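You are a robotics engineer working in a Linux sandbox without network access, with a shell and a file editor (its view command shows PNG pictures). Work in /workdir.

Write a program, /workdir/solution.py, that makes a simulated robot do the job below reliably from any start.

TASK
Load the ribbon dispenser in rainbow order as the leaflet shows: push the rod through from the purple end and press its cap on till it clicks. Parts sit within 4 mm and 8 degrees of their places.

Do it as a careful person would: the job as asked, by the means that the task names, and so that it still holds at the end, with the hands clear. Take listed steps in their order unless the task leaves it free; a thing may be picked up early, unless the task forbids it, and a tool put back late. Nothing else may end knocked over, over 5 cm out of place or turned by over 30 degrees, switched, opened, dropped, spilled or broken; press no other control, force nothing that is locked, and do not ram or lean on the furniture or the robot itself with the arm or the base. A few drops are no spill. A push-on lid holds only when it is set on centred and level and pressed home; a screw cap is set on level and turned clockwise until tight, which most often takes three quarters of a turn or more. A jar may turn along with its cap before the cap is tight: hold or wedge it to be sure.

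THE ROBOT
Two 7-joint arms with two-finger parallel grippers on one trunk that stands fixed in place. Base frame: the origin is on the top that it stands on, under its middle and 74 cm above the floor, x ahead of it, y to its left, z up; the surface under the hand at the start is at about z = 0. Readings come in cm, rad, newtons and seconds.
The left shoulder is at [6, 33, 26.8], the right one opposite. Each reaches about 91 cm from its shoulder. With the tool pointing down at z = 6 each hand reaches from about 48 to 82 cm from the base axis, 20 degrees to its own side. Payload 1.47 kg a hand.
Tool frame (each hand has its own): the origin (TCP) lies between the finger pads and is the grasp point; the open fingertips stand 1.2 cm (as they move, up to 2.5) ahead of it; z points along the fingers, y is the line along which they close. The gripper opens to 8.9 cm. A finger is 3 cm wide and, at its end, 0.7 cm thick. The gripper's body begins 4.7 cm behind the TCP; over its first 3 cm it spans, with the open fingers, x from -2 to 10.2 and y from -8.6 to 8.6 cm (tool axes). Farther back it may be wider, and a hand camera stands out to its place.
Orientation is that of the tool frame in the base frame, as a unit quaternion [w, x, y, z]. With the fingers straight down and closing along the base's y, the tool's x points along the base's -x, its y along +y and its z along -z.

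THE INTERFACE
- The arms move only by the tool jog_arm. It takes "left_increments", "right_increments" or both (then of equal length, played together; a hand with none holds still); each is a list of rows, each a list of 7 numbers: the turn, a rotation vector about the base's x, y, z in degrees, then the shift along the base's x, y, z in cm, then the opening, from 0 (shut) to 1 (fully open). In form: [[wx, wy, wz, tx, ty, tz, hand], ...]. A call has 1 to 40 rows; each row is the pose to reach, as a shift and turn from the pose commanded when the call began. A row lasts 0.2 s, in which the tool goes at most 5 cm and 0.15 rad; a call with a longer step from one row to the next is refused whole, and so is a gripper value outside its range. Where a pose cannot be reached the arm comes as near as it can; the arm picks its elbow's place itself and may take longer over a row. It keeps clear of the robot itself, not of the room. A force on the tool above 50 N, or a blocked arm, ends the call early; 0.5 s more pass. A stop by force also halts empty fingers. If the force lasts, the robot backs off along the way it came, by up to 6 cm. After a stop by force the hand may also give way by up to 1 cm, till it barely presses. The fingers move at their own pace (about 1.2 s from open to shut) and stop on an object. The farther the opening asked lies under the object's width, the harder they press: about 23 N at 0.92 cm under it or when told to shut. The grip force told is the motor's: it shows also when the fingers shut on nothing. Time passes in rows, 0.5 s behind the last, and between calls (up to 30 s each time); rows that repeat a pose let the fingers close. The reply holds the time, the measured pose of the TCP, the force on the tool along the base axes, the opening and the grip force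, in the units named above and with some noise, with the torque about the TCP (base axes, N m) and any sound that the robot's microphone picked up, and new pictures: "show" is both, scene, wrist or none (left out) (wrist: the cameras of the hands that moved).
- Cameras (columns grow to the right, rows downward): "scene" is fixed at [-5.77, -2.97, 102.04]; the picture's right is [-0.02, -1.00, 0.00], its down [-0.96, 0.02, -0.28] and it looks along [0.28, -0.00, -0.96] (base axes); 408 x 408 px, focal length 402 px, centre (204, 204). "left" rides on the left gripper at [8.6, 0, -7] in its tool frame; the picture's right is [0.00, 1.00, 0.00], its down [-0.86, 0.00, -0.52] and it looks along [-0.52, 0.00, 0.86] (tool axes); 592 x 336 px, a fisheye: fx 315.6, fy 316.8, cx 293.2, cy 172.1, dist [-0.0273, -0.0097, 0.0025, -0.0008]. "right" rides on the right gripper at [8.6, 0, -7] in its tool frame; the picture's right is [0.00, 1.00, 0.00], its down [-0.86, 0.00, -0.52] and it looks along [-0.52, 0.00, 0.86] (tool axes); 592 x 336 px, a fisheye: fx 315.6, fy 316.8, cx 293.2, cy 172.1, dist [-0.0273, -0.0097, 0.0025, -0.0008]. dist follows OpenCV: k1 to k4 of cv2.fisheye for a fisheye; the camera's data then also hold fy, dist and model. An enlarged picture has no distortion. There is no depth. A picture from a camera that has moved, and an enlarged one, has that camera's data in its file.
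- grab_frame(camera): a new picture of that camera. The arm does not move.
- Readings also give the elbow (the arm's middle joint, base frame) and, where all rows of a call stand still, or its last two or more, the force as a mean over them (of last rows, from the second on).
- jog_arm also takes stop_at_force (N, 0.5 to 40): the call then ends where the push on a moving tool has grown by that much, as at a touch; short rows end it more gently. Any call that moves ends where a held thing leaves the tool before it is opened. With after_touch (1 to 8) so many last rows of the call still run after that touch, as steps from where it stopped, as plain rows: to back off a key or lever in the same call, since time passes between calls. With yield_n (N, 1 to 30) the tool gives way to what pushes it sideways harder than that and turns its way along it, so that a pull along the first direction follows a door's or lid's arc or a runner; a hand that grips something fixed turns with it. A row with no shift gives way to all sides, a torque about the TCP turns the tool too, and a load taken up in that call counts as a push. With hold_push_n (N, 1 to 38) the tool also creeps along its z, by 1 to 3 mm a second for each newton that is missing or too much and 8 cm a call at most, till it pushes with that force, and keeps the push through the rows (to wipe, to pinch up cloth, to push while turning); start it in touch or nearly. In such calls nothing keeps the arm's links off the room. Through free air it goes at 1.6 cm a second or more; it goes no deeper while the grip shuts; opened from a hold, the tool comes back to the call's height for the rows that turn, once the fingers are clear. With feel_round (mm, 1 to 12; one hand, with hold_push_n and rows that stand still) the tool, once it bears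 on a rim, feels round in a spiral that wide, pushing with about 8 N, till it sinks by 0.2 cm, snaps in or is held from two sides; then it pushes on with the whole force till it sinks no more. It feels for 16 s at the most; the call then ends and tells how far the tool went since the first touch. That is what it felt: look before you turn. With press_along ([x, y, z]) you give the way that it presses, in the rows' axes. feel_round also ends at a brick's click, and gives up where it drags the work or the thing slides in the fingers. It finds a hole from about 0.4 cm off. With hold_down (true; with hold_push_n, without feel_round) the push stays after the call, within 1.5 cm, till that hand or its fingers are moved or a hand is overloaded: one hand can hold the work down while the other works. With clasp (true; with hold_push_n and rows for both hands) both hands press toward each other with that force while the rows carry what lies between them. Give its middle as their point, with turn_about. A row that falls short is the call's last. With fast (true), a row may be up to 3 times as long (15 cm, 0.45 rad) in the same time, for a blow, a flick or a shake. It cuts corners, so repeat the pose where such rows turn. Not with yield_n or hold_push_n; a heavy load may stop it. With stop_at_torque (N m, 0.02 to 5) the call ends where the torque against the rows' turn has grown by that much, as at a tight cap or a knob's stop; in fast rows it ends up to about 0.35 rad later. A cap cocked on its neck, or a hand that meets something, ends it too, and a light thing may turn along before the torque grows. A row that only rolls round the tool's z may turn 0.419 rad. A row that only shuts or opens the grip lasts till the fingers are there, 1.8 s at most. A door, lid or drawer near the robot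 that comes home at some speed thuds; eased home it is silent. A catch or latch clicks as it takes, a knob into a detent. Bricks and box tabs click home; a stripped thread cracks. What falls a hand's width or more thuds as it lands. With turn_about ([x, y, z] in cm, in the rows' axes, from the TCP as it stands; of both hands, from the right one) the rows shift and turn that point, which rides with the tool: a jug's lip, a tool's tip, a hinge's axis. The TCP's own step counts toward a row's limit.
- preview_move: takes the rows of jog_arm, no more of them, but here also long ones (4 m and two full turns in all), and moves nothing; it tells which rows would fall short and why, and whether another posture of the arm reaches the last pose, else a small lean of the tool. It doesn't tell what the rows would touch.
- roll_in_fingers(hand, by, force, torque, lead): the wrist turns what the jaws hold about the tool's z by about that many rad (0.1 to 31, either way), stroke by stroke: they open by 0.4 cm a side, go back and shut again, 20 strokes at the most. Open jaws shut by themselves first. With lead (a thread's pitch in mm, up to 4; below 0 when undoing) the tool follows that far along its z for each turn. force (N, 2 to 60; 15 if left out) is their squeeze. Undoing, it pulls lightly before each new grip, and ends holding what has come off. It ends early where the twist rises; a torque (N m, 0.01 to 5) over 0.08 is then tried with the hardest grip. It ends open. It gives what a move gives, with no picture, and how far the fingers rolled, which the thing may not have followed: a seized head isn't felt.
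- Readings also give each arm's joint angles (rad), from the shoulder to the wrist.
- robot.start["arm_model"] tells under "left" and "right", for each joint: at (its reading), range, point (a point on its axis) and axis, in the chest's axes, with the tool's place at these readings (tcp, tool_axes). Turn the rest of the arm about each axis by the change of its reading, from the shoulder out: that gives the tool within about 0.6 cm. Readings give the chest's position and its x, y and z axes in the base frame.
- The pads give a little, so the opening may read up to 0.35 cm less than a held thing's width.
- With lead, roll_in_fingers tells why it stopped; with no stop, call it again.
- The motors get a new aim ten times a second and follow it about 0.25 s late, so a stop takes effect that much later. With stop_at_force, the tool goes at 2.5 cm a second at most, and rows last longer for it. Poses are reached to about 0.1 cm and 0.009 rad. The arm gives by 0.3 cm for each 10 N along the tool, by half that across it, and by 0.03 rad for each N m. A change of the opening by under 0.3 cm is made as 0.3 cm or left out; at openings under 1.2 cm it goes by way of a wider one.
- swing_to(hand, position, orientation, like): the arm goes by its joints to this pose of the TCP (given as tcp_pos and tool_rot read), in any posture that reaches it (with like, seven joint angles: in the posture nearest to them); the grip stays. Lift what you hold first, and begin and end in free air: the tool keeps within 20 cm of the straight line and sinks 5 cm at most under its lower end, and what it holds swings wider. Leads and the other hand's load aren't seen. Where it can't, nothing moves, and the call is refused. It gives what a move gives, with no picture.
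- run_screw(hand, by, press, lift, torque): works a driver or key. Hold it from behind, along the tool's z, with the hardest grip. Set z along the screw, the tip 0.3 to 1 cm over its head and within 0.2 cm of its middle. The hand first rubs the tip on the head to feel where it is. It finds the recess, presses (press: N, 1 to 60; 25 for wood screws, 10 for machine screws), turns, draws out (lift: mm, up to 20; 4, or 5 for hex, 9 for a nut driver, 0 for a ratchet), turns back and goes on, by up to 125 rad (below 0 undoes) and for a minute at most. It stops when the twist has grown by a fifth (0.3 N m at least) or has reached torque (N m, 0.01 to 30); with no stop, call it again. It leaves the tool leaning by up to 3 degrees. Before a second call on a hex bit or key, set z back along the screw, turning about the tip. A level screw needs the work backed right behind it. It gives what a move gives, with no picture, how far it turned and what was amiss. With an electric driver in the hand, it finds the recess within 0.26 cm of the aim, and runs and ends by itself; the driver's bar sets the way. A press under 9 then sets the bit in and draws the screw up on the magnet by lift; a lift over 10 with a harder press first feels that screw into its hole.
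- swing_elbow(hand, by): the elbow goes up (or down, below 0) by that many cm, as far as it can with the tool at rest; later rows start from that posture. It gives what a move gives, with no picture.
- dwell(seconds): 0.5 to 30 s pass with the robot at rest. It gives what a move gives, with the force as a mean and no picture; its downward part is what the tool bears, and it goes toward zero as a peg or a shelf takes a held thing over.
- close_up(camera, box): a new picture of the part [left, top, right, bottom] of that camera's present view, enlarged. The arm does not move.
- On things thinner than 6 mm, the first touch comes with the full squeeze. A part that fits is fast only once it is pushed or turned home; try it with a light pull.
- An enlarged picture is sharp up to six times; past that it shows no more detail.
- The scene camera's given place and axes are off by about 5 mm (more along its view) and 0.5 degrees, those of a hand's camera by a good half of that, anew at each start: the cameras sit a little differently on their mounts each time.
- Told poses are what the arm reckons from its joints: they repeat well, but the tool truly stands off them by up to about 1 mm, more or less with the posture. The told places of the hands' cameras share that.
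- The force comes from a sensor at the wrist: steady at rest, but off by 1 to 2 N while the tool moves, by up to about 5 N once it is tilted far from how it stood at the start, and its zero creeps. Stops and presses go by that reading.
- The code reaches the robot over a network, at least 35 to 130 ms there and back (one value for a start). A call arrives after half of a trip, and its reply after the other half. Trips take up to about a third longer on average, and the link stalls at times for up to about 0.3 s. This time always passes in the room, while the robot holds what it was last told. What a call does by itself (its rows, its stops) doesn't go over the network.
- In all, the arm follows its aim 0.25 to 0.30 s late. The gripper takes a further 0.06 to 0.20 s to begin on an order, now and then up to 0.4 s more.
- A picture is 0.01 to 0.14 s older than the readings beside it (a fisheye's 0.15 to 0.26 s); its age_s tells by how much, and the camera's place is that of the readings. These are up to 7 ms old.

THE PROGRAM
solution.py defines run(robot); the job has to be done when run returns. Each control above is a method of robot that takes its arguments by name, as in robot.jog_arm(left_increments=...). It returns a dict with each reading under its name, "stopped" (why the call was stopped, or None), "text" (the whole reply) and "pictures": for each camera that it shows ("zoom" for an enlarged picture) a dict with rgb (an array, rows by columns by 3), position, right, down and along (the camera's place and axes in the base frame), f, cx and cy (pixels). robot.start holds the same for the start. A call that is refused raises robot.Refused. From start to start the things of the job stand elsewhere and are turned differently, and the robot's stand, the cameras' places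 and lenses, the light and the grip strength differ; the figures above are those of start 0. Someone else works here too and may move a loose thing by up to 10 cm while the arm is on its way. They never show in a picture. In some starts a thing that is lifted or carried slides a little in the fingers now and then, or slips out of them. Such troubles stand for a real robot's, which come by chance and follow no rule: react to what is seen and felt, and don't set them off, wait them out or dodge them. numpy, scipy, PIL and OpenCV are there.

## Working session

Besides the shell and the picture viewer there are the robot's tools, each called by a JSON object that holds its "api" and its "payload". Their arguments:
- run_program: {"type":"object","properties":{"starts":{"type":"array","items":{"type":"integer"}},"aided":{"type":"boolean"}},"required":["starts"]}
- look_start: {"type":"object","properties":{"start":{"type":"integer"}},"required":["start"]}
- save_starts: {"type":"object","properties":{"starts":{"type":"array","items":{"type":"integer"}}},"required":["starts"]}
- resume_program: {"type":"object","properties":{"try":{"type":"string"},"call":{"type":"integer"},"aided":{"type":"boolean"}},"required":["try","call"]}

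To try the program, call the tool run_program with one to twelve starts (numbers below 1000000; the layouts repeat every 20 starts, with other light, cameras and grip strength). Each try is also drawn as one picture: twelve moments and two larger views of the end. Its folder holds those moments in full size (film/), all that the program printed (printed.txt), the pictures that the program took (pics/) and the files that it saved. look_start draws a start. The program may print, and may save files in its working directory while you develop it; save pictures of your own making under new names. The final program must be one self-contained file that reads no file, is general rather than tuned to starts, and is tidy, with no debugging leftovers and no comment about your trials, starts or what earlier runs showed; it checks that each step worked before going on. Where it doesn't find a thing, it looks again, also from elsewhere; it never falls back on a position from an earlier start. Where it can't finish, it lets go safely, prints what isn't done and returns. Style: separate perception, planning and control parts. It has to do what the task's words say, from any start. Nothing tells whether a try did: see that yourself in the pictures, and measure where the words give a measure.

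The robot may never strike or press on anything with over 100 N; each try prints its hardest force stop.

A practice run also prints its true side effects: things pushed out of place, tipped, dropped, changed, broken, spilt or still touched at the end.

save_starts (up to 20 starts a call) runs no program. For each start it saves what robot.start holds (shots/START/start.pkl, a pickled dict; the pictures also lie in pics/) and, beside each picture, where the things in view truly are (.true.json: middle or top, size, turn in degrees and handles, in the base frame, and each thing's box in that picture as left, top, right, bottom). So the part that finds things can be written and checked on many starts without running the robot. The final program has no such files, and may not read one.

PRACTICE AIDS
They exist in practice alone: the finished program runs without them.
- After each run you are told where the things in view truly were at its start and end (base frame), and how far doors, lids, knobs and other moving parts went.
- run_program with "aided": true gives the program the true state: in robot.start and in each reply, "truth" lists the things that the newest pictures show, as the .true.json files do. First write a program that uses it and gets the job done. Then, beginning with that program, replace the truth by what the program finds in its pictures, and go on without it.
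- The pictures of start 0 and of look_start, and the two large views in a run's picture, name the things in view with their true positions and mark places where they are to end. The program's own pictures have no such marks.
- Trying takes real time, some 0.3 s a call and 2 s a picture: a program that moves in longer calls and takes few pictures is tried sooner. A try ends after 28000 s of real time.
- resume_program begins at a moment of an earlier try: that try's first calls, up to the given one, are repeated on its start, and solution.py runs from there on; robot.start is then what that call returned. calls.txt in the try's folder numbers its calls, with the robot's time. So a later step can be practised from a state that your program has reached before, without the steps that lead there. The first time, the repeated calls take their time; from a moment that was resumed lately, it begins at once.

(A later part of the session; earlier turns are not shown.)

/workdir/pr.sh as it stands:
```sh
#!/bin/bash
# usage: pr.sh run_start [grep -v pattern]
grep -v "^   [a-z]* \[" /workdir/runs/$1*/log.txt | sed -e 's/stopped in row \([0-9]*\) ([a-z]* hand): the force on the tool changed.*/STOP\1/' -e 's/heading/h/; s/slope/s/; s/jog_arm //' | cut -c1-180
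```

```bash
cd /workdir && cat dev.py q20.py q21.py && ls v | head -50 && cat src/b_models.py
```

```text
import glob,re,sys,json,pickle,time
from off import load
SRC=[f for f in ['src/head.py']+sorted(glob.glob('src/?_*.py'))]
for f in SRC: exec(compile(open(f).read(),f,'exec'))
from PIL import Image
np.set_printoptions(precision=3,suppress=True,linewidth=200)
def truth(k):
    T={}
    for f in glob.glob('shots/%d/pics/*.true.json'%k):
        for t in json.load(open(f))['things']:
            if t['name']=='leaflet' and t['centre'][1]<-30: continue
            T[t['name']]=t
    P={}
    for n,t in T.items():
        c=np.array(t['centre']); y=np.radians(t['yaw'])
        if n=='dispenser cradle': P['cradle']=Pose.level([c[0],c[1],0],y)
        elif 'ribbon spool' in n: P[n.split()[0]]=Pose.level([c[0],c[1],4.22],y+np.pi/2)
        elif n=='wooden rod': P['rod']=Pose.level(c-7.9*np.array([np.cos(y),np.sin(y),0]),y)
        elif n=='purple end cap': P['cap']=Pose.level(c,y+np.pi)
    return P,T
def overlay(view,bodies,scale=1,edges=()):
    im=np.ascontiguousarray(cv2.resize(np.clip(view.rgb*min(3,170/np.percentile(view.rgb,90)),0,255).astype(np.uint8),None,fx=scale,fy=scale,interpolation=cv2.INTER_CUBIC))
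    for i,(shape,pose) in enumerate(bodies):
        e=Edges(view,shape,pose,[b for j,b in enumerate(bodies) if j!=i],1,False)
        for p in view.project(pose(e.points)): cv2.circle(im,tuple(np.round((p+0.5)*scale-0.5).astype(int).tolist()),1 if scale>1 else 0,(0,255,255),-1)
    for e in edges:
        for p,w in zip(e.found,e.weight):
            if w>0.2: cv2.circle(im,tuple(np.round((p+0.5)*scale-0.5).astype(int).tolist()),0,(255,0,0),-1)
    return im
def sheet(ims,cols,out='v/m.png'):
    H=max(i.shape[0] for i in ims); W=max(i.shape[1] for i in ims); rows=-(-len(ims)//cols)
    S=np.zeros((rows*H,cols*W,3),np.uint8)
    for k,i in enumerate(ims): S[k//cols*H:k//cols*H+i.shape[0],k%cols*W:k%cols*W+i.shape[1]]=i
    Image.fromarray(S).save(out)
def rundir(k,runs=('005','006','007')):
    for r in runs:
        g=glob.glob('runs/%s_start%d'%(r,k))
        if g: return g[0]
def survey_files(k):
    d=rundir(k)
    return sorted(glob.glob(d+'/pics/*_left.png'))[1:3+(k>11)]+sorted(glob.glob(d+'/pics/*_right.png'))[1:3+(k>11)]
DEBUG=False; MERIT=[]
def survey_views(k):
    M=pickle.load(open('cal5.pkl','rb')); V=[]; mounts={}
    for f in survey_files(k):
        h='left' if 'left' in f else 'right'; p=load(f)
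        if h not in mounts:
            m=mounts[h]=Mount(.2,.004); m.error=M[k,h]
            rgb=p['rgb'].reshape(-1,3)+1.0
            m.balance=(1/np.median(rgb/rgb.mean(1,keepdims=True),0)).astype(np.float32)
        v=View(p,mounts[h]); v.hands=[(hand_shape(8.9),v.told*HAND_CAMERA.inverse)]; V.append(v)
    return V
def err(name,pose,true):
    d=true.inverse(pose.p); a=np.degrees(wrap(pose.yaw-true.yaw))
    if name not in('cradle','rod','cap'): a=(a+90)%180-90
    return '%s %.2f/%.0f'%(name[:3],np.linalg.norm(d),a)
def fitcase(f):
    """views and data of one saved fit"""
    import os
    D=pickle.load(open(f,'rb')); d=os.path.dirname(f)
    calls=[int(l.split()[0]) for l in open(d+'/calls.txt') if 'close_up' in l]; pics=sorted(glob.glob(d+'/pics/*_zoom.png'),key=lambda s:int(os.path.basename(s).split('_')[0]))
    V=[]; calls=calls[len(calls)-len(pics):]; off=int(os.environ.get('OFF',0))
    for v in D['views']:
        m=Mount(.2,.004); m.error=v['error']; m.balance=v['balance']
        V.append(View(load(pics[v['zoom'] if 'zoom' in v else calls.index(v['call']+off)]),m,[(hand_shape(g),Pose(p,R)) for g,p,R in v['hands']]))
    n=D['name']; D['V']=V; D['shape']=loaded_cradle(D['seated']) if n=='cradle' else SHAPES[n]
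    sh=lambda m: loaded_cradle(D['seated']) if m=='cradle' else SHAPES[m]
    D['others']=[(sh(m),Pose(*p)) for m,p in D['loose'].items() if m!=n]+[(sh(m),Pose(p,R)) for m,p,R in D['loads'] if m!=n]
    key={'cradle':'dispenser cradle','rod':'wooden rod','cap':'purple end cap'}.get(n,n+' ribbon spool')
    D['true']=next((np.array(t['centre']) for t in D['truth'] if t['name']==key),None)
    D['pose']=Pose(*D['pose']); D['fit']=Pose(*D['fit'])
    return D
def run_views(d,nums):
    """survey views of a run; mounts from the finger close-ups"""
    d=glob.glob('runs/'+d+'*')[0]; V=[]; mounts={}
    files=sorted(glob.glob(d+'/pics/*.png'),key=lambda s:int(s.split('/')[-1].split('_')[0]))
    for i,f in enumerate(files):
        h=f.split('_')[-1][:-4]
        if h in('left','right') and h not in mounts and i+1<len(files) and 'zoom' in files[i+1]:
            m=mounts[h]=Mount(.2,.004); rgb=load(f)['rgb'].reshape(-1,3)+1.0
            m.balance=(1/np.median(rgb/rgb.mean(1,keepdims=True),0)).astype(np.float32)
            calibrate(View(load(files[i+1]),m),View(load(f),m).told*HAND_CAMERA.inverse)
    for n in nums:
        f=glob.glob(d+'/pics/%03d_*.png'%n)[0]; v=View(load(f),mounts[f.split('_')[-1][:-4]])
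        v.hands=[(hand_shape(8.9),v.told*HAND_CAMERA.inverse)]; V.append(v)
    return V
class FakeRobot:
    def __init__(s,k): s.start=pickle.load(open('shots/%d/start.pkl'%(k%20),'rb'))
def survey_case(run,i=0):
    d=glob.glob('runs/'+run)[0]; f=sorted(glob.glob(d+'/survey*.pkl'),key=lambda s:int(s.split('survey')[-1][:-4]))[i]; D=pickle.load(open(f,'rb'))
    w=World(); w.poses={n:Pose(*p) for n,p in D['poses'].items()}; w.seated=D['seated']; w.clutter=D['clutter'].astype(float); w.ceiling=D['ceiling'].astype(float)
    V=[]
    for v in D['views']:
        m=Mount(.2,.004); m.error=v['error']; m.balance=v['balance']
        V.append(View(v['pic'],m,[(hand_shape(g),Pose(p,R)) for g,p,R in v['hands']]))
    return Rig(FakeRobot(int(d.split('start')[-1]))),w,V
def height_map(w,pts=(),s=3):
    H=w.clutter; im=np.zeros(H.shape+(3,),np.uint8); im[H>0]=(np.clip(H[H>0]/20,0,1)[:,None]*[150,150,150]+[90,70,60])
    col=dict(cradle=(255,255,255),red=(255,0,0),orange=(255,140,0),yellow=(255,255,0),green=(0,200,0),blue=(60,60,255),rod=(200,150,100),cap=(255,0,255))
    for x,y,r,h in FIXTURES: im[np.linalg.norm(GRID-[x,y,0],axis=-1)<r]=(0,120,120)
    for n,p in w.poses.items():
        for so in w.shape(n).solids: im[footprint(p(so.corners))]=col[n]
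    im=cv2.resize(im,None,fx=s,fy=s,interpolation=cv2.INTER_NEAREST)
    for P in pts:
        for c in cells(np.asarray(P)): cv2.circle(im,(int(c[1]*s+1),int(c[0]*s+1)),1,(0,255,255),-1)
    return np.ascontiguousarray(im[::-1,::-1])
exec(open('dev.py').read())
run=sys.argv[1]; who=sys.argv[2]
_fit=fit
def fit(shape,pose,views,*a):
    p,s=_fit(shape,pose,views,*a)
    if CUR==who: print('     ',CUR,pose,'->',p,s,likeness(CUR,shape,p,views,a[2]),wood_shares(views,p,[0]))
    return p,s
_find=find
def find(name,*a):
    global CUR; CUR=name; return _find(name,*a)
for i in map(int,sys.argv[3:]):
    rig,w,V=survey_case(run,i); w0=survey_case(run,i-1)[1] if i else World()
    w0.seated=w.seated; w0.poses={n:w.poses[n] for n in w.poses if n=="cradle" and i}
    t=time.time(); w0.survey(V); print(i,w0.seated,w0.poses,time.time()-t)
    sheet([overlay(v,w0.bodies()) for v in V],2,'v/m.png')
exec(open('dev.py').read())
cases=[]
for d in sorted(glob.glob('runs/04[234]_start*')):
    n=len(glob.glob(d+'/survey*.pkl'))
    cases+=[(d[5:],i) for i in range(n)]
cases=cases[int(sys.argv[1])::int(sys.argv[2])]
for run,i in cases:
    rig,w,V=survey_case(run,i); w0=World()
    if i:
        _,p,_=survey_case(run,i-1); w0.clutter,w0.ceiling=p.clutter,p.ceiling; w0.seated=w.seated
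        if 'cradle' in w.poses: w0.poses={'cradle':w.poses['cradle']}
    t=time.time(); w0.survey(V); out=[]
    if w0.seated!=w.seated: out.append('seated %s was %s'%(w0.seated,w.seated))
    for n in set(w.poses)|set(w0.poses):
        a,b=w0.poses.get(n),w.poses.get(n)
        if a is None or b is None or np.linalg.norm(a.p-b.p)>0.3 or (abs(a.axis@b.axis) if n in RAINBOW else a.axis@b.axis)<0.995: out.append('%s %s was %s'%(n,a,b))
    print(run,i,'%.0fs'%(time.time()-t),'; '.join(out),flush=True)
a.txt
b.txt
c.txt
c0.png
c1.png
c2.png
d0.png
d1.png
d2.png
d3.png
d4.png
d5.png
d6.png
d7.png
d8.png
dall.txt
f1a.txt
f1b.txt
m.png
m1.png
m2.png
m3.png
m4.png
m5.png
m6.png
m_261.png
m_266.png
mem.txt
o1.txt
o2.txt
plan0.pkl
plan1.pkl
plan10.pkl
plan11.pkl
plan12.pkl
plan13.pkl
plan14.pkl
plan15.pkl
plan16.pkl
plan17.pkl
plan18.pkl
plan19.pkl
plan2.pkl
plan3.pkl
plan4.pkl
plan5.pkl
plan6.pkl
plan7.pkl
plan8.pkl
plan9.pkl
# ---------------------------------------------------------------- the things and the robot, in cm
# Every part has its x along the rod's line: the cradle's toward its purple wall, the rod's from the
# middle of its knob toward its tip, and the cap's toward its hole.

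RAINBOW = ("red", "orange", "yellow", "green", "blue")  # from the white wall to the purple one
SLOT_PITCH, AXLE_HEIGHT = 2.6, 4.2
WALL_INSIDE, WALL_OUTSIDE, WALL_WIDTH, TROUGH_WIDTH = 6.35, 7.25, 6.3, 6.0
SPOOL_RADIUS, SPOOL_HALF = 2.7, 1.05
KNOB_RADIUS, KNOB_HALF, SHAFT_RADIUS, ROD_REACH = 1.205, 1.3, 0.405, 17.15
FULL_GAP, FINGER_HALF = 8.9, 1.65
# The robot's own post with its bracket and the bases of its arms, as round columns: x, y, radius, height.
FIXTURES = ((-0.7, 0, 2.8, 40), (0, 0, 5, 10), (5.5, 0.9, 2.2, 10.3), (5.5, -0.9, 2.2, 10.3),
            (6, 33, 8.2, 40), (6, -33, 8.2, 40))
HAND_CAMERA = Pose([8.6, 0, -7], np.column_stack([Y, unit(np.array([-0.8564, 0, -0.5164])),
                                                  unit(np.array([-0.5164, 0, 0.8564]))]))


def disc(x, radius, height=0.0, colour=None):
    """A circle drawn on a face that looks along x, away from the part's middle."""
    return Solid(lathe([(x - 0.005, radius), (x + 0.005, radius)], 20).corners + Z * height, colour)


def cradle_shape():
    solids = [box((-7.5, 7.5), (-3.6, 3.6), (0, 1.25), traced=False)]
    for side, colour in ((1, "purple"), (-1, None)):
        solids.append(box((side * WALL_INSIDE, side * WALL_OUTSIDE), (-WALL_WIDTH / 2, WALL_WIDTH / 2), (1.25, 5.8), colour))
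        solids.append(Solid([(x, side * y, z) for x in (-WALL_OUTSIDE - 0.01, WALL_OUTSIDE + 0.01)
                             for y, z in ((3.0, 1.25), (3.0, 2.7), (2.5, 2.7), (0.5, 1.27))]))
        solids += [disc(x, 0.72 if x == max(side * WALL_INSIDE, side * WALL_OUTSIDE) else 0.46, AXLE_HEIGHT, colour)
                   for x in (side * WALL_INSIDE, side * WALL_OUTSIDE)]
    for k in (-1.5, -0.5, 0.5, 1.5):
        solids.append(Solid([(k * SLOT_PITCH + side * x, y, z) for side in (1, -1) for y in (-2.2, 2.2)
                             for x, z in ((0.155, 1.3), (0.155, 3.17), (0.055, 3.6))]))
    return Shape(solids)


def spool_shape(colour):
    solids = [lathe([(-0.93, 2.55), (0.93, 2.55)], 36, colour)]
    solids += [lathe([(side * 0.93, SPOOL_RADIUS), (side * SPOOL_HALF, SPOOL_RADIUS)], 36) for side in (1, -1)]
    for side in (1, -1):
        solids += [disc(side * SPOOL_HALF, 2.11, colour=colour), disc(side * (SPOOL_HALF + 0.01), 1.31),
                   disc(side * (SPOOL_HALF + 0.02), 0.8)]
    return Shape(solids)


KNOB = lathe([(-KNOB_HALF, 1.02), (-1.1, KNOB_RADIUS), (1.21, KNOB_RADIUS), (KNOB_HALF, 1.12)], 8, "purple")
SHAFT = lathe([(KNOB_HALF, SHAFT_RADIUS), (ROD_REACH - 0.35, SHAFT_RADIUS), (ROD_REACH, 0.17)], 24)
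SHAPES = {"cradle": cradle_shape(), **{colour: spool_shape(colour) for colour in RAINBOW},
          "rod": Shape([KNOB, SHAFT], 0.2), "cap": Shape([KNOB, disc(KNOB_HALF, 0.64, colour="purple")], 0.15)}
# The ways in which a part can lie: the height of its origin, and how far its x dips.
LIES = {"cradle": [(0, 0)], "rod": [(2.0, 0), (1.25, 0.05)], "cap": [(KNOB_RADIUS, 0), (KNOB_HALF, -np.pi / 2)],
        **{colour: [(AXLE_HEIGHT, 0), (SPOOL_RADIUS, 0), (SPOOL_HALF, -np.pi / 2)] for colour in RAINBOW}}
# The dips to look for where a part leans on something.
LEANS = {"cradle": (-0.15, 0, 0.15), "rod": (-0.3, -0.2, -0.1, 0, 0.1, 0.2, 0.3),
         **dict.fromkeys(("cap", *RAINBOW), (0, -0.3, -0.6, -0.9, -1.2, -1.45))}

# How far rod and cap travel from where they first catch to where they belong.
TRAVEL = {"rod": ROD_REACH - KNOB_HALF, "cap": ROD_REACH - KNOB_HALF - 2 * WALL_OUTSIDE}
END_FOR_END = Pose.level([0, 0, 0], np.pi)


def home(name):
    """Where a part belongs, in the cradle's frame."""
    if name in RAINBOW:
        return Pose([(RAINBOW.index(name) - 2) * SLOT_PITCH, 0, AXLE_HEIGHT])
    side = 1 if name == "rod" else -1
    return Pose.level([side * (WALL_OUTSIDE + KNOB_HALF), 0, AXLE_HEIGHT], np.pi * (name == "rod"))


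@functools.cache
def loaded_cradle(seated):
    """The cradle with these parts in it."""
    parts = [Solid(home(name)(solid.corners), solid.colour) for name in seated for solid in SHAPES[name].solids[:3]]
    return Shape(SHAPES["cradle"].solids + parts, play=0.1) if parts else SHAPES["cradle"]


def fingertip(gap):
    """How far the fingertips stand ahead of the TCP; they swing on links."""
    return float(np.interp(gap, (0, 0.8, 2.4, 3.5, 5.3, 6.5, 7.7, 8.9), (2.43, 2.5, 2.53, 2.47, 2.24, 2, 1.66, 1.2)))


@functools.cache
def hand_shape(gap):
    """The gripper with its camera and wrist, in the tool's frame."""
    tip, inner = fingertip(gap), gap / 2
    knuckle, behind = np.interp(gap, (0, 2.4, 5.3, 8.9), (5.6, 6.5, 7.6, 8.8)), np.interp(gap, (2.4, 8.9), (4.2, 6.4))
    boxes = [((-2.2, 2.2), (-5.4, 5.4), (-4.2, -7.5)), ((-5.6, 4), (-5.4, 5.4), (-7.5, -13)),
             ((7, 11.2), (-2.2, 2.2), (-6.4, -12)), ((-4.5, 4.5), (-4.5, 4.5), (-13, -30))]
    solids = [box(*sides, "hand") for sides in boxes]
    for side in (1, -1):
        link = [(inner + 0.6, tip - 2), (inner + 1.5, tip - 2), (inner - 0.3, tip - 5), (knuckle, -behind),
                (knuckle, -behind - 2), (0, -7)]
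        solids += [box((-FINGER_HALF, FINGER_HALF), (side * (inner - 0.05), side * (inner + 0.7)), (tip, tip - 4.1), "hand"),
                   Solid([(x, side * y, z) for x in (-1.5, 1.5) for y, z in link], "hand")]
    return Shape(solids, 1.0)


@functools.cache
def finger_outline():
    """The ends of the open fingers, exactly as their own camera sees them."""
    solids = []
    for side in (1, -1):
        for width, tip, inner, outer in ((1.41, 1.09, 4.44, 4.64), (1.65, 1.05, 4.64, 5.12)):
            solids.append(Solid([(sign * x, side * y, z) for sign in (1, -1) for y in (inner, outer)
                                 for x, z in ((width - 0.17, tip), (width, tip - 0.17), (width, -2))], "black"))
        solids.append(box((-1.7, 1.7), (side * 4.8, side * 6), (-0.5, -4), "hand", False))
    return Shape(solids, 0.08, 0)
```

```bash
cd /workdir && cat src/c_view.py && cat t_dropc.py t_debug.py mk.sh
```

```text
# ---------------------------------------------------------------- perception: pictures and edge fitting

# Middle of the hue (degrees), its half width, and the least saturation.
PAINTS = {"red": (0, 13, 0.45), "orange": (23.5, 6.5, 0.62), "yellow": (49, 8, 0.55), "green": (125, 35, 0.28),
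          "blue": (219, 20, 0.36), "purple": (308, 34, 0.24), "wood": (34, 7, 0.36)}


class View:
    """One picture with its camera. Pixel centres lie at whole numbers."""

    def __init__(self, picture, mount, hands=()):
        self.rgb, self.hands = picture["rgb"].astype(np.float32) * mount.balance, list(hands)
        axes = np.column_stack([picture["right"], picture["down"], picture["along"]])
        self.told = Pose(picture["position"], Rotation.from_matrix(axes).as_matrix())
        self.mount = mount
        self.focal = np.array([picture["f"], picture.get("fy", picture["f"])], float)
        self.centre = np.array([picture["cx"], picture["cy"]], float) - 0.5
        self.bend = picture["dist"] if picture.get("model") == "fisheye" else None
        self.size = np.array(self.rgb.shape[1::-1])
        self.smooth = cv2.GaussianBlur(self.rgb, (0, 0), 0.7)
        self.hsv = cv2.cvtColor(self.smooth / 255, cv2.COLOR_RGB2HSV)
        self.paints = {}

    @property
    def pose(self):
        return self.told.nudged(self.mount.error)

    def bent(self, angle):
        return angle * np.polyval([*self.bend[::-1], 1], angle ** 2)

    def project(self, points, pose=None):
        local = (pose or self.pose).inverse(points)
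        if self.bend is None:
            return self.centre + self.focal * local[..., :2] / np.maximum(local[..., 2:], 1e-3)
        side = np.linalg.norm(local[..., :2], axis=-1, keepdims=True) + 1e-9
        angle = np.minimum(np.arctan2(side, local[..., 2:]), 1.45)
        return self.centre + self.focal * local[..., :2] / side * self.bent(angle)

    def rays(self, pixels):
        flat = (np.asarray(pixels, float) - self.centre) / self.focal
        if self.bend is not None:
            bent = np.linalg.norm(flat, axis=-1, keepdims=True) + 1e-9
            angles = np.linspace(0, 1.45, 200)
            flat = flat / bent * np.tan(np.interp(bent, self.bent(angles), angles))
        return unit(np.concatenate([flat, np.ones_like(flat[..., :1])], axis=-1)) @ self.pose.R.T

    def on_level(self, pixels, height):
        eye, rays = self.pose.p, self.rays(pixels)
        return eye + rays * (height - eye[2]) / np.minimum(rays[..., 2:], -1e-3)

    def holds(self, pixels, margin=0):
        return np.all((pixels >= margin) & (pixels <= self.size - 1 - margin), axis=-1)

    def clear(self):
        """1 where no hand is in the way, else 0."""
        coarse = np.stack(np.meshgrid(*(np.arange(0, n, 4) + 1.5 for n in self.size)), axis=-1)
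        free = np.isinf(cast(self.hands, self.pose.p, self.rays(coarse.reshape(-1, 2)))[0]).reshape(coarse.shape[:2])
        free = cv2.erode(free.astype(np.float32), np.ones((3, 3)))
        return cv2.resize(free, tuple(self.size), interpolation=cv2.INTER_NEAREST)

    def shows(self, pixels):
        return self.holds(pixels) * sample(self.clear, pixels)

    def pixels_per_cm(self, point):
        return self.focal[0] / np.linalg.norm(point - self.pose.p)

    def paint(self, colour):
        """How surely each pixel has this colour, from 0 to 1."""
        if colour == "black":
            return np.clip(3 - 5 * self.hsv[..., 2] / np.median(self.hsv[..., 2]), 0, 1)
        if colour not in self.paints:
            middle, width, least = PAINTS[colour]
            hue, saturation, value = np.moveaxis(self.hsv, 2, 0)
            off = np.abs((hue - middle + 180) % 360 - 180)
            self.paints[colour] = (np.clip((width - off) / (0.4 * width) + 0.5, 0, 1)
                                   * np.clip((saturation - least) / 0.12 + 0.5, 0, 1)
                                   * np.clip(value / 0.03 - 1, 0, 1)).astype(np.float32)
        return self.paints[colour]


class Mount:
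    """How a camera sits off its told place: a shift (cm) and a turn (rad) in its own axes."""

    def __init__(self, shift, angle):
        self.error, self.balance = np.zeros(6), np.ones(3, np.float32)
        self.spread = np.array([shift] * 3 + [angle] * 3)


def sample(image, pixels):
    flat = pixels.reshape(-1, pixels.shape[-2], 2).astype(np.float32)
    values = cv2.remap(image, flat, None, cv2.INTER_LINEAR, borderMode=cv2.BORDER_REPLICATE)
    return values.reshape(pixels.shape[:-1] + image.shape[2:])


class Edges:
    """The edge points of a shape that one view should show, and where the picture has them."""

    def __init__(self, view, shape, pose, others, reach, painted_only):
        self.view, eye = view, view.pose.p
        self.tolerance = max(1.5, shape.play * view.pixels_per_cm(pose(shape.middle)))
        to_eye = pose.inverse(eye) - shape.points
        faces_a, faces_b = (np.sum(n * to_eye, axis=1) > 0 for n in (shape.normal_a, shape.normal_b))
        pixels = view.project(pose(shape.points))
        index = np.flatnonzero(((faces_a != faces_b) | (shape.sharp & faces_a)) & view.holds(pixels, 3))
        bodies, lines = [(shape, pose), *others, *view.hands], pose(shape.points[index]) - eye
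        index = index[cast(bodies, eye, unit(lines))[0] > np.linalg.norm(lines, axis=1) - 0.05]
        pixels = pixels[index]
        along = unit(view.project(pose(shape.points[index] + 0.01 * shape.tangents[index])) - pixels + 1e-9)
        across = along[:, ::-1] * [1, -1]
        before, behind = (cast(bodies, eye, view.rays(pixels + side * across))[1] for side in (-1.5, 1.5))
        own = {s.colour for s in shape.solids if s.colour not in (None, "hand")}
        painted = (before != behind) & np.array([a in own or b in own for a, b in zip(before, behind)], bool)
        keep = (painted | (not painted_only)) & (before != "hand") & (behind != "hand")
        self.index, self.points, self.painted = index[keep], shape.points[index[keep]], painted[keep]
        self.across, self.found, self.weight = across[keep], pixels[keep], np.zeros(keep.sum())
        self.expected, self.merit = self.found, np.zeros((keep.sum(), 1))
        if keep.any():
            self.search(along[keep], before[keep], behind[keep], own, int(np.ceil(reach)))

    def search(self, along, before, behind, own, reach):
        steps = np.arange(-reach - 3, reach + 4)
        line = self.found[:, None] + steps[:, None] * self.across[:, None]
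        rgb = np.mean([sample(self.view.smooth, line + k * along[:, None]) for k in (-1.5, 0, 1.5)], axis=0)
        rise = np.linalg.norm(rgb[:, 2:] - rgb[:, :-2], axis=2)
        merit = np.where(self.painted[:, None], 0, rise[:, 2:-2] / (rise[:, 2:-2] + 12))
        for colour in own:
            sign = self.painted * ((behind == colour).astype(float) - (before == colour))
            paint = sample(self.view.paint(colour), line)
            step = sign[:, None] * (paint[:, 6:] + paint[:, 5:-1] - paint[:, 1:-5] - paint[:, :-6]) / 2
            merit += np.clip(step - 0.15, 0, 1) * rise[:, 2:-2] / (rise[:, 2:-2] + 6)
        merit *= (rise[:, 2:-2] >= rise[:, 1:-3]) & (rise[:, 2:-2] >= rise[:, 3:-1]) & (rise[:, 2:-2] > 3)
        best = np.argmax(merit * np.exp(-0.7 * (steps[3:-3] / reach) ** 2), axis=1)
        rows = np.arange(len(best))
        low, peak, high = (rise[rows, best + k] for k in (1, 2, 3))
        offset = steps[3:-3][best] + np.clip(0.5 * (high - low) / np.maximum(2 * peak - low - high, 1e-6), -1, 1)
        self.found = self.found + offset[:, None] * self.across
        self.merit = np.minimum(2 * merit, 1)
        self.weight = self.merit[rows, best]

    def votes(self, pose, shifts, blur):
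        """For each small shift of the shape, how many of its edges come to lie on edges of the picture."""
        slope = [np.sum((self.view.project(pose(self.points + 0.01 * axis)) - self.expected) * self.across, axis=1) / 0.01
                 for axis in np.eye(3)]
        steps = np.arange(self.merit.shape[1])
        near = np.max(self.merit[:, None] * np.exp(-((steps[:, None] - steps) / blur) ** 2), axis=2)
        index = np.clip(np.round(shifts @ slope + steps.mean()), 0, steps[-1]).astype(int)
        return near[np.arange(len(near)), index].sum(axis=1)

    def misfit(self, pose, camera=None):
        """In pixels, across each edge."""
        return np.sum((self.view.project(pose(self.points), camera) - self.found) * self.across, axis=1)

    def support(self, pose):
        """The share of the edges found where they should be, or nan if the view shows too few."""
        good = self.weight * np.exp(-(self.misfit(pose) / self.tolerance) ** 2)
        if self.painted.sum() < 10:
            return good.mean() if len(good) > 80 else np.nan
        return np.sqrt(good.mean() * good[self.painted].mean())


def solve(misfit, weight, change, freedom, scale):
    """Improves the change of a pose so that misfit(change) gets small, outliers aside."""
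    for _ in range(3):
        residual = misfit(change)
        trust = weight / (1 + (residual / scale) ** 2) ** 2 / np.maximum(scale, 1.5) ** 2
        slope = np.array([(misfit(change + 1e-4 * step) - residual) / 1e-4 for step in np.eye(6)])
        stiffness = np.asarray(freedom) ** -2.0
        change = change - np.linalg.solve((slope * trust) @ slope.T + np.diag(stiffness),
                                          (slope * trust) @ residual + stiffness * change)
    return change


def vote(shape, pose, views, freedom, slack, others):
    """The pose shifted, by up to slack, to where most of the shape's edges meet edges of the views."""
    limits = np.minimum(slack, 1.5 * freedom[:3])
    shifts = np.array(list(itertools.product(*(np.linspace(-limit, limit, 2 * int(limit / 0.08) + 1) for limit in limits))))
    votes = 0
    for view in views:
        zoom = view.pixels_per_cm(pose(shape.middle))
        votes += Edges(view, shape, pose, others, 1.2 * slack * zoom, False).votes(pose, shifts, max(1.5, 0.1 * zoom))
    return pose * Pose(shifts[np.argmax(votes)])


def fit(shape, pose, views, freedom, slack, others=()):
    """Moves a shape, which may be off by slack (cm), onto its edges in the views. freedom is the spread of its
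    shifts and turns. Returns the pose and, for each view, the share of its edges that the picture bears out."""
    change, zooms = np.zeros(6), np.array([view.pixels_per_cm(pose(shape.middle)) for view in views])
    while True:
        reaches = np.maximum(slack * zooms, 2)
        edges = [Edges(view, shape, pose.nudged(change), others, reach, slack > 0.45)
                 for view, reach in zip(views, reaches)]
        scale = np.concatenate([np.full(len(e.weight), max(0.7, reach / 3)) for e, reach in zip(edges, reaches)])
        change = solve(lambda x: np.concatenate([e.misfit(pose.nudged(x)) for e in edges]),
                       np.concatenate([e.weight for e in edges]), change, freedom, scale)
        if reaches.max() <= 2.5 or slack < 1.5 * shape.play:
            return pose.nudged(change), np.array([e.support(pose.nudged(change)) for e in edges])
        slack *= 0.55


def fit_mount(view, tool, shift):
    """Fits the camera's seat to the open fingers, setting out from a shift. Returns the support and the seat."""
    shape, mount = finger_outline(), view.mount
    mount.error = np.append(shift, np.zeros(3))
    for reach in (40, 28, 20, 14, 10, 7, 5, 3, 2):
        edges = Edges(view, shape, tool, (), reach, True)
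        mount.error = solve(lambda x: edges.misfit(tool, view.told.nudged(x)), edges.weight, mount.error,
                            mount.spread, max(0.7, reach / 3))
    return np.nan_to_num(edges.support(tool)), mount.error


def calibrate(view, tool):
    """Finds how a hand's camera sits on its mount from the open fingers in its picture. Returns how sure that is."""
    best, error = 0, np.zeros(6)
    for shift in np.array(list(itertools.product((0, 0.6, -0.6), repeat=3))) * [1, 1, 1.5]:
        best, error = max((best, error), fit_mount(view, tool, shift), key=lambda pair: pair[0])
        if best > 0.7:
            break
    view.mount.error = error
    return best
ROUNDS=12
_D={'left':2,'rng':None}
def _lay(self,arm,goal,_f=Handler.lay_down):
    if _D['rng'] is None: _D['rng']=np.random.default_rng(int(self.rig.robot.start['pictures']['left']['rgb'].sum())%100000)
    if arm.load.name=='cradle' and _D['left']:
        _D['left']-=1; rng=_D['rng']; share=rng.uniform(0.15,0.8)
        to=hovering(arm.tool_for(goal)); mid=arm.aim.p+(to.p-arm.aim.p)*share
        tool=pointing_down(mid,arm.aim.yaw+wrap(to.yaw-arm.aim.yaw)*share)
        try: self.travel(arm,tool); arm.jog(Pose(arm.aim.p,turn(rng.normal(0,0.06,3))@arm.aim.R))
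        except NoWay: arm.setbacks.clear()
        print('DROP cradle',arm.pose*arm.load.pose)
        arm.fingers(arm.load.width+0.6); arm.fingers(0)
        raise Trouble('dropped')
    return _f(self,arm,goal)
Handler.lay_down=_lay
def _ls(self,name,_f=Job.load_spool):
    if all(self.world.on_a_rest(n) for n in (*RAINBOW,'rod')): raise _Stop('cradle placed, all on their rests')
    return _f(self,name)
Job.load_spool=_ls
import time, os, pickle
STAY=True
np.set_printoptions(precision=2,suppress=True,linewidth=200)
_T={'truth':[], 'n':0, 'calls':0, 'zoom':0}
def _true(name):
    key={'cradle':'dispenser cradle','rod':'wooden rod','cap':'purple end cap'}.get(name,name+' ribbon spool')
    for t in _T['truth'] or []:
        if t['name']==key: return t
def _cmp(name,shape,pose):
    t=_true(name)
    if not t: return ''
    mid={'cradle':[0,0,2.9],'rod':[7.95,0,0]}.get(name,[0,0,0]); d=(pose(mid)-t['centre'])@pose.upright.R
    a=np.degrees(pose.yaw)-t['yaw']-(90 if name in RAINBOW else 180 if name=='cap' else 0)
    return ' err %s %.1f'%(d,(a+90)%180-90 if name in RAINBOW else (a+180)%360-180)
class _Spy:
    def __init__(s,robot):
        s._r=robot
        if 'left' not in robot.start.get('pictures',{}) or 'right' not in robot.start['pictures']:
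            s.start=dict(robot.start); s.start['pictures']={h:robot.grab_frame(camera=h)['pictures'][h] for h in ('left','right')}; _T['calls']+=2
    def __getattr__(s,k):
        v=getattr(s._r,k)
        if not callable(v) or k=='Refused': return v
        def call(**a):
            r=v(**a); _T['calls']+=1; _T['zoom']+=k=='close_up'
            if k=='grab_frame': _T['pic']=r['pictures'][a['camera']]
            if r.get('truth'): _T['truth']=r['truth']
            extra={x:r[x] for x in r if 'sound' in x.lower() or 'hear' in x.lower()}
            if k in('jog_arm','swing_to'):
                h='left' if ('left_increments' in a or a.get('hand')=='left') else 'right'
                if 'left_increments' in a and 'right_increments' in a: print('   #%d both'%_T['calls'],*['%s f%s'%(np.array(r[x+'_tcp_pos']),np.array(r[x+'_force'])) for x in ('left','right')],extra or '',r['stopped'] or '')
                elif r['stopped'] or extra or 'stop_at_force' in a or 'hold_push_n' in a:
                    print('   #%d t%.0f %s %s p%s f%s gap %.2f %s %s'%(_T['calls'],r['time'],k,h,np.array(r[h+'_tcp_pos']),np.array(r[h+'_force']),r[h+'_finger_gap'],(r['stopped'] or '')[:80],extra or ''))
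            return r
        return call
def _overlay(view,shape,pose,others,name):
    im=np.ascontiguousarray(np.clip(view.rgb*min(3,170/np.percentile(view.rgb,90)),0,255).astype(np.uint8))
    e=Edges(view,shape,pose,others,2,False)
    for p,w in zip(view.project(pose(e.points)),e.weight): cv2.circle(im,tuple(np.round(p).astype(int).tolist()),1,(0,255,255) if w>0.3 else (255,0,0),-1)
    cv2.imwrite('fit%03d_%s.jpg'%(_T['n'],name),im[...,::-1]); _T['n']+=1
_fit=fit
def _measure(self,name,shape,guesses,views,freedom,slack,others,_m=Handler.measure):
    global fit
    def spy(*a):
        pose=a[1]; p,s=_fit(*a); print('  fit%03d #%d %s %s moved %s sup %s%s%s'%(_T['n'],_T['calls'],name,p,pose.inverse(p.p),s,_cmp(name,shape,p),' end %d %.2f'%end_contrast(views[0],p) if name=='cap' else ''))
        pickle.dump(dict(name=name,seated=self.world.seated,pose=(pose.p,pose.R),fit=(p.p,p.R),freedom=freedom,slack=slack,truth=_T['truth'],
            loose={n:(q.p,q.R) for n,q in self.world.poses.items()},loads=[(x.load.name,(x.pose*x.load.pose).p,(x.pose*x.load.pose).R) for x in self.rig.arms if x.load],
            views=[dict(call=v.call,zoom=v.zoom,error=v.mount.error,balance=v.mount.balance,hands=v.hs) for v in views]),open('fit%03d.pkl'%_T['n'],'wb'))
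        for v in views: _overlay(v,shape,p,others,name)
        return p,s
    fit=spy
    try: return _m(self,name,shape,guesses,views,freedom,slack,others)
    finally: fit=_fit
Handler.measure=_measure
def _close_up(self,points,_c=Camera.close_up):
    v=_c(self,points); v.call=_T['calls']; v.zoom=_T['zoom']-1; v.hs=[(round(a.gap,1),a.pose.p,a.pose.R) for a in self.arm.rig.arms]; return v
Camera.close_up=_close_up
def _trace(cls,n,after=None):
    f=getattr(cls,n)
    def g(self,*a,**k):
        print('#%d cpu%.0f %s %s'%(_T['calls'],time.process_time(),n,' '.join(x if isinstance(x,str) else x.hand if isinstance(x,Arm) else '%s c%.1f -> %s'%(x.arm.hand,x.grip.cost,x.goal) if isinstance(x,Transfer) else '' for x in a)))
        r=f(self,*a,**k)
        if after: after(self)
        return r
    setattr(cls,n,g)
def _show(self):
    print('  seated',self.world.seated,'cal',[a.camera.calibrated for a in self.rig.arms])
    for n,p in self.world.poses.items(): print('  ',n,p)
def _survey(self,views,_s=World.survey):
    print('#%d cpu%.0f survey %d'%(_T['calls'],time.process_time(),len(views))); _s(self,views)
    print('  seated',self.seated,'missing',self.missing)
    for n,p in self.poses.items(): print('  ',n,p)
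    pickle.dump(dict(poses={n:(q.p,q.R) for n,q in self.poses.items()},seated=self.seated,clutter=self.clutter.astype(np.float32),ceiling=self.ceiling.astype(np.float32),
        views=[dict(pic=v.pic,error=v.mount.error,balance=v.mount.balance,hands=v.hs) for v in views]),open('survey%03d.pkl'%_T['calls'],'wb'))
World.survey=_survey
def _picture(self,_c=Camera.picture):
    v=_c(self); v.pic=_T['pic']; v.hs=[(round(a.gap,1),a.pose.p,a.pose.R) for a in self.arm.rig.arms]; return v
Camera.picture=_picture
for _n in ('approach','lay_down','let_go'): _trace(Handler,_n)
def _likeness(name,shape,pose,views,*a,_l=likeness):
    r=_l(name,shape,pose,views,*a)
    if _T.get('order'): print('  like',name,r)
    return r
likeness=_likeness
def _order(views,cradle,_o=in_rainbow_order):
    _T['order']=True
    try: return _o(views,cradle)
    finally: _T['order']=False
in_rainbow_order=_order
def _open(tool,_o=more_in_the_open):
    print('#%d OPEN'%_T['calls'],tool); return _o(tool)
more_in_the_open=_open
for _n in ('place_cradle','load_spool','insert_rod','press_cap','put_back','draw_out'):
    if hasattr(Job,_n): _trace(Job,_n)
class _Stop(BaseException): pass
def _work(self,_w=Job.work):
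    try: _w(self)
    except Trouble as e:
        _T.setdefault('tr',[]).append(str(e))
        if len(_T['tr'])>2 and len(set(_T['tr'][-3:]))==1 and 'dropped' not in str(e): print('Trouble',e); raise _Stop('same trouble')
        raise
Job.work=_work
def _sv(self,_w=Handler.survey):
    try: _w(self)
    except Trouble as e:
        _T['nf']=_T.get('nf',0)+1
        if _T['nf']>1: print('Trouble',e); raise _Stop('not found')
        raise
Handler.survey=_sv
_run=run
def run(robot):
    import builtins
    RESUMED=STAY and robot.start['time']>1
    log=open('log.txt','w'); real=builtins.print
    def both(*a,**k):
        real(*a,file=log,flush=True)
        if not str(a[0]).startswith((' ','#')): real('#%d'%_T['calls'],*a)
    globals()['print']=both
    if RESUMED:
        Job.place_cradle=lambda self: None
    try: _run(_Spy(robot))
    except _Stop as e: real('STOP',e)
#!/bin/bash
cd /workdir && ./build.sh solution.py src/head.py src/?_*.py "$@" && python3 -m pyflakes solution.py 2>/dev/null; python3 -c "import ast;ast.parse(open('/workdir/solution.py').read())"
```

```bash
cd /workdir && (python3 q20.py 048_start400 cradle 1 2>&1 | cut -c1-260 | tail -20; cp v/m.png v/m1.png; ./pr.sh 048_start400 | tail -40 | cut -c1-220) 
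```

```text
      cradle [23.84 -3.57 0.00] heading 75.0 slope 0.0 -> [24.59 -3.51 0.05] heading 80.1 slope -0.0 [0.435 0.41  0.368 0.478 0.563 0.584] [0.658] [0.]
      cradle [24.59 -3.51 0.05] heading 80.1 slope -0.0 -> [24.60 -3.52 0.08] heading 80.2 slope -0.1 [0.431 0.409 0.369 0.481 0.555 0.582] [0.658] [0.]
      cradle [27.36 9.57 0.00] heading -105.0 slope 0.0 -> [27.14 9.77 -0.01] heading -101.5 slope 0.0 [0.339 0.342 0.304 0.374 0.328 0.224] [0.659] [0.]
1 () {'cradle': [24.59 -3.51 0.05] heading 80.1 slope -0.0, 'red': [40.76 -21.32 4.26] heading 123.7 slope 0.3, 'orange': [32.32 -8.25 4.22] heading 123.9 slope -0.5, 'yellow': [43.51 -25.72 4.08] heading 123.8 slope 0.3, 'green': [35.15 -12.59 4.27] heading 1
  seated () missing []
#75 cpu149 place_cradle 
#75 cpu159 approach cradle right c0.5 -> [42.00 6.00 0.00] h 105.0 s 0.0
  fit008 #79 cradle [24.67 -3.51 0.10] h 79.9 s -0.0 moved [ 0.02 -0.08  0.1 ] sup [0.23] err [ 0.32 -0.12 -1.2 ] -0.1
  fit009 #79 cradle [25.00 -3.55 0.15] h 79.9 s -0.0 moved [ 0.03 -0.01  0.03] sup [0.22] err [ 0.33 -0.45 -1.15] -0.1
  fit010 #79 cradle [24.61 -3.51 0.08] h 79.4 s -0.0 moved [-0.49 -0.02  0.08] sup [0.21] err [ 0.31 -0.06 -1.22] -0.6
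  fit011 #79 cradle [24.43 -3.97 0.03] h 78.3 s 0.0 moved [0.02 0.07 0.03] sup [0.11] err [-0.18  0.03 -1.27] -1.7
  fit012 #79 cradle [23.87 -3.37 0.04] h 80.3 s -0.0 moved [0.01 0.13 0.04] sup [0.14] err [ 0.31  0.69 -1.26] 0.3
  fit013 #79 cradle [24.71 -3.52 0.08] h 80.1 s -0.0 moved [0.01 0.48 0.08] sup [0.22] err [ 0.31 -0.16 -1.22] 0.1
Trouble: the cradle is not as expected.
#105 cpu167 survey 6
  seated () missing []
#105 cpu221 place_cradle 
#105 cpu231 approach cradle right c0.5 -> [42.00 6.00 0.00] h 105.0 s 0.0
  fit014 #109 cradle [24.69 -3.49 0.09] h 80.0 s 0.0 moved [ 0.03 -0.16  0.09] sup [0.2] err [ 0.33 -0.13 -1.21] -0.0
  fit015 #109 cradle [25.01 -3.58 0.01] h 79.6 s -0.0 moved [ 0.01 -0.01  0.01] sup [0.17] err [ 0.31 -0.46 -1.29] -0.4
  fit016 #109 cradle [24.56 -3.49 0.04] h 78.7 s -0.0 moved [-0.49 -0.02  0.04] sup [0.2] err [ 0.32  0.   -1.26] -1.3
  fit017 #109 cradle [24.43 -3.90 -0.06] h 78.2 s 0.0 moved [ 0.08  0.03 -0.06] sup [0.09] err [-0.12  0.05 -1.36] -1.8
  fit018 #109 cradle [24.10 -3.40 0.05] h 80.1 s -0.0 moved [ 0.02 -0.16  0.05] sup [0.14] err [ 0.33  0.46 -1.25] 0.1
  fit019 #109 cradle [24.69 -3.49 0.09] h 80.0 s 0.0 moved [0.03 0.44 0.09] sup [0.19] err [ 0.34 -0.14 -1.21] -0.0
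Trouble: the cradle is not as expected.
#135 cpu239 survey 6
  seated () missing ['rod']
#165 cpu293 survey 14
  seated () missing []
#165 cpu373 place_cradle 
#165 cpu382 approach cradle right c0.5 -> [42.00 6.00 0.00] h 105.0 s 0.0
  fit020 #169 cradle [24.71 -3.57 0.05] h 80.6 s -0.0 moved [ 0.01 -0.09  0.05] sup [0.38] err [ 0.27 -0.17 -1.25] 0.6
  fit021 #169 cradle [24.83 -3.21 -0.23] h 80.0 s 0.1 moved [ 0.06  0.02 -0.11] sup [0.2] err [ 0.63 -0.22 -1.53] -0.0
  fit022 #169 cradle [24.74 -3.56 0.06] h 80.9 s 0.0 moved [-0.48 -0.12  0.06] sup [0.34] err [ 0.28 -0.2  -1.24] 0.9
  fit023 #169 cradle [24.71 -3.59 0.08] h 80.7 s 0.0 moved [ 0.49 -0.1   0.08] sup [0.38] err [ 0.24 -0.17 -1.22] 0.7
  fit024 #169 cradle [24.49 -3.51 0.05] h 78.9 s -0.0 moved [ 0.02 -0.46  0.05] sup [0.33] err [ 0.28  0.07 -1.25] -1.1
  fit025 #169 cradle [24.77 -3.58 0.07] h 81.3 s -0.0 moved [0.01 0.44 0.07] sup [0.4] err [ 0.26 -0.24 -1.23] 1.3
  fit026 #171 cradle [24.77 -3.53 0.03] h 81.6 s -0.0 moved [0.05 0.01 0.03] sup [0.36] err [ 0.31 -0.23 -1.27] 1.6
  fit027 #171 cradle [24.78 -3.49 0.00] h 81.6 s -0.0 moved [0.01 0.   0.  ] sup [0.36] err [ 0.35 -0.23 -1.3 ] 1.6
  fit028 #171 cradle [24.82 -3.16 0.07] h 81.5 s -0.0 moved [-0.08  0.01  0.07] sup [0.1] err [ 0.68 -0.23 -1.23] 1.5
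  fit029 #171 cradle [24.69 -4.06 0.08] h 81.6 s 0.1 moved [0.02 0.01 0.08] sup [0.18] err [-0.23 -0.22 -1.22] 1.6
  fit030 #171 cradle [24.27 -3.44 0.07] h 81.6 s 0.0 moved [ 0.07 -0.08  0.07] sup [0.08] err [ 0.33  0.28 -1.23] 1.6
  fit031 #171 cradle [25.45 -3.63 0.07] h 80.7 s 0.0 moved [ 0.05 -0.07  0.07] sup [0.11] err [ 0.32 -0.91 -1.23] 0.7
Trouble the cradle is not as expected
```

```bash
cd /workdir && (python3 q20.py 048_start416 cradle 1 2>&1 | cut -c1-260 | tail -20; cp v/m.png v/m2.png; ./pr.sh 048_start416 | tail -40 | cut -c1-220) 
```

```text
      cradle [22.16 -13.90 0.10] heading -20.5 slope 0.1 -> [22.16 -13.73 0.22] heading -22.1 slope 0.2 [0.362 0.517 0.392 0.37 ] [0.51] [0.162]
      cradle [35.07 -17.96 0.00] heading 165.0 slope 0.0 -> [35.06 -18.58 -0.02] heading 161.3 slope -0.0 [0.155 0.212 0.181 0.202] [0.455] [0.158]
      cradle [21.93 -14.44 0.00] heading -15.0 slope 0.0 -> [22.16 -13.90 0.10] heading -20.5 slope 0.1 [0.336 0.549 0.385 0.337] [0.493] [0.161]
1 () {'cradle': [22.16 -13.73 0.22] heading -22.1 slope 0.2, 'red': [42.55 1.73 4.03] heading 107.4 slope 0.1, 'orange': [37.90 16.62 3.97] heading 107.7 slope 0.3, 'yellow': [44.15 -3.22 3.88] heading 107.5 slope -1.7, 'green': [39.46 11.66 4.01] heading 107.
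  fit014 #46 cradle [12.80 -9.67 8.86] h -69.0 s -0.0 moved [-0.01 -0.04  0.61] sup [0.6] err [ 0.07 -0.02 -0.04] -0.0
  fit015 #46 cradle [12.80 -9.67 8.86] h -69.0 s -0.0 moved [-0.01 -0.04 -0.59] sup [0.6] err [ 0.07 -0.02 -0.04] -0.0
  fit016 #46 cradle [13.03 -10.25 8.88] h -69.0 s 0.1 moved [ 0.01 -0.04  0.03] sup [0.05] err [ 0.68 -0.02 -0.02] -0.0
  fit017 #46 cradle [12.76 -9.53 8.84] h -69.2 s 0.6 moved [ 0.44 -0.03 -0.01] sup [0.08] err [-0.11 -0.01 -0.06] -0.2
DROP cradle [20.44 -15.03 8.89] h -17.9 s 1.9
Trouble: dropped.
#51 cpu60 put_back right
#77 cpu66 survey 6
  seated () missing []
#77 cpu87 place_cradle 
#77 cpu95 approach cradle right c0.0 -> [42.00 -28.00 0.00] h 105.0 s 0.0
  fit018 #81 cradle [22.06 -13.70 -0.04] h -21.7 s 0.0 moved [-0.17  0.16 -0.04] sup [0.19] err [-0.47  0.25 -0.94] -0.7
  fit019 #81 cradle [21.96 -13.90 -0.09] h -19.7 s 0.0 moved [-0.03  0.01  0.03] sup [0.15] err [-0.48  0.04 -0.99] 1.3
  fit020 #81 cradle [22.27 -14.07 0.18] h -19.3 s -0.0 moved [-0.34 -0.11  0.18] sup [0.08] err [-0.13 -0.01 -0.72] 1.7
  fit021 #81 cradle [21.93 -13.87 -0.11] h -19.4 s 0.1 moved [ 0.27 -0.05 -0.11] sup [0.22] err [-0.52  0.06 -1.01] 1.6
  fit022 #81 cradle [22.08 -13.58 -0.04] h -19.7 s 0.1 moved [-0.18 -0.32 -0.04] sup [0.11] err [-0.48  0.38 -0.94] 1.3
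  fit023 #81 cradle [21.67 -14.73 -0.10] h -18.6 s 0.1 moved [-0.17 -0.35 -0.1 ] sup [0.16] err [-0.5  -0.83 -1.  ] 2.4
Trouble: the cradle is not as expected.
#107 cpu101 survey 6
  seated () missing []
#107 cpu123 place_cradle 
#107 cpu133 approach cradle right c0.0 -> [42.00 -28.00 0.00] h 105.0 s 0.0
  fit024 #111 cradle [22.10 -13.70 -0.05] h -21.6 s 0.0 moved [-0.05  0.09 -0.05] sup [0.17] err [-0.43  0.26 -0.95] -0.6
  fit025 #111 cradle [21.90 -14.17 -0.11] h -21.6 s 0.0 moved [ 0.02 -0.02  0.01] sup [0.18] err [-0.44 -0.25 -1.01] -0.6
  fit026 #111 cradle [22.22 -13.70 0.05] h -22.2 s 0.0 moved [-0.43  0.14  0.05] sup [0.13] err [-0.32  0.31 -0.85] -1.2
  fit027 #111 cradle [21.99 -13.88 -0.10] h -19.3 s 0.1 moved [ 0.41 -0.11 -0.1 ] sup [0.22] err [-0.47  0.07 -0.99] 1.7
  fit028 #111 cradle [22.12 -13.58 -0.05] h -19.6 s 0.1 moved [-0.07 -0.39 -0.05] sup [0.15] err [-0.44  0.4  -0.95] 1.4
  fit029 #111 cradle [21.72 -14.65 -0.10] h -19.2 s 0.1 moved [-0.05 -0.33 -0.1 ] sup [0.2] err [-0.47 -0.74 -1.  ] 1.8
Trouble: the cradle is not as expected.
#137 cpu142 survey 6
  seated () missing []
#137 cpu168 place_cradle 
#137 cpu178 approach cradle right c0.0 -> [42.00 -28.00 0.00] h 105.0 s 0.0
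  fit030 #141 cradle [22.43 -14.00 0.14] h -20.5 s -0.0 moved [ 0.33 -0.12  0.14] sup [0.04] err [-0.01  0.1  -0.76] 0.5
  fit031 #141 cradle [22.48 -14.20 0.16] h -21.9 s -0.0 moved [-0.02  0.04  0.04] sup [0.07] err [ 0.12 -0.06 -0.74] -0.9
  fit032 #141 cradle [22.48 -14.03 0.21] h -20.4 s -0.0 moved [-0.11 -0.13  0.21] sup [0.03] err [ 0.05  0.09 -0.69] 0.6
  fit033 #141 cradle [21.97 -13.71 -0.03] h -21.5 s -0.0 moved [ 0.29 -0.03 -0.03] sup [0.07] err [-0.55  0.2  -0.93] -0.5
  fit034 #141 cradle [22.59 -13.61 0.02] h -25.1 s 0.0 moved [ 0.33 -0.29  0.02] sup [0.17] err [-0.03  0.53 -0.88] -4.1
  fit035 #141 cradle [22.29 -14.31 0.02] h -18.9 s 0.0 moved [0.32 0.14 0.02] sup [0.18] err [-0.04 -0.23 -0.88] 2.1
Trouble the cradle is not as expected
```

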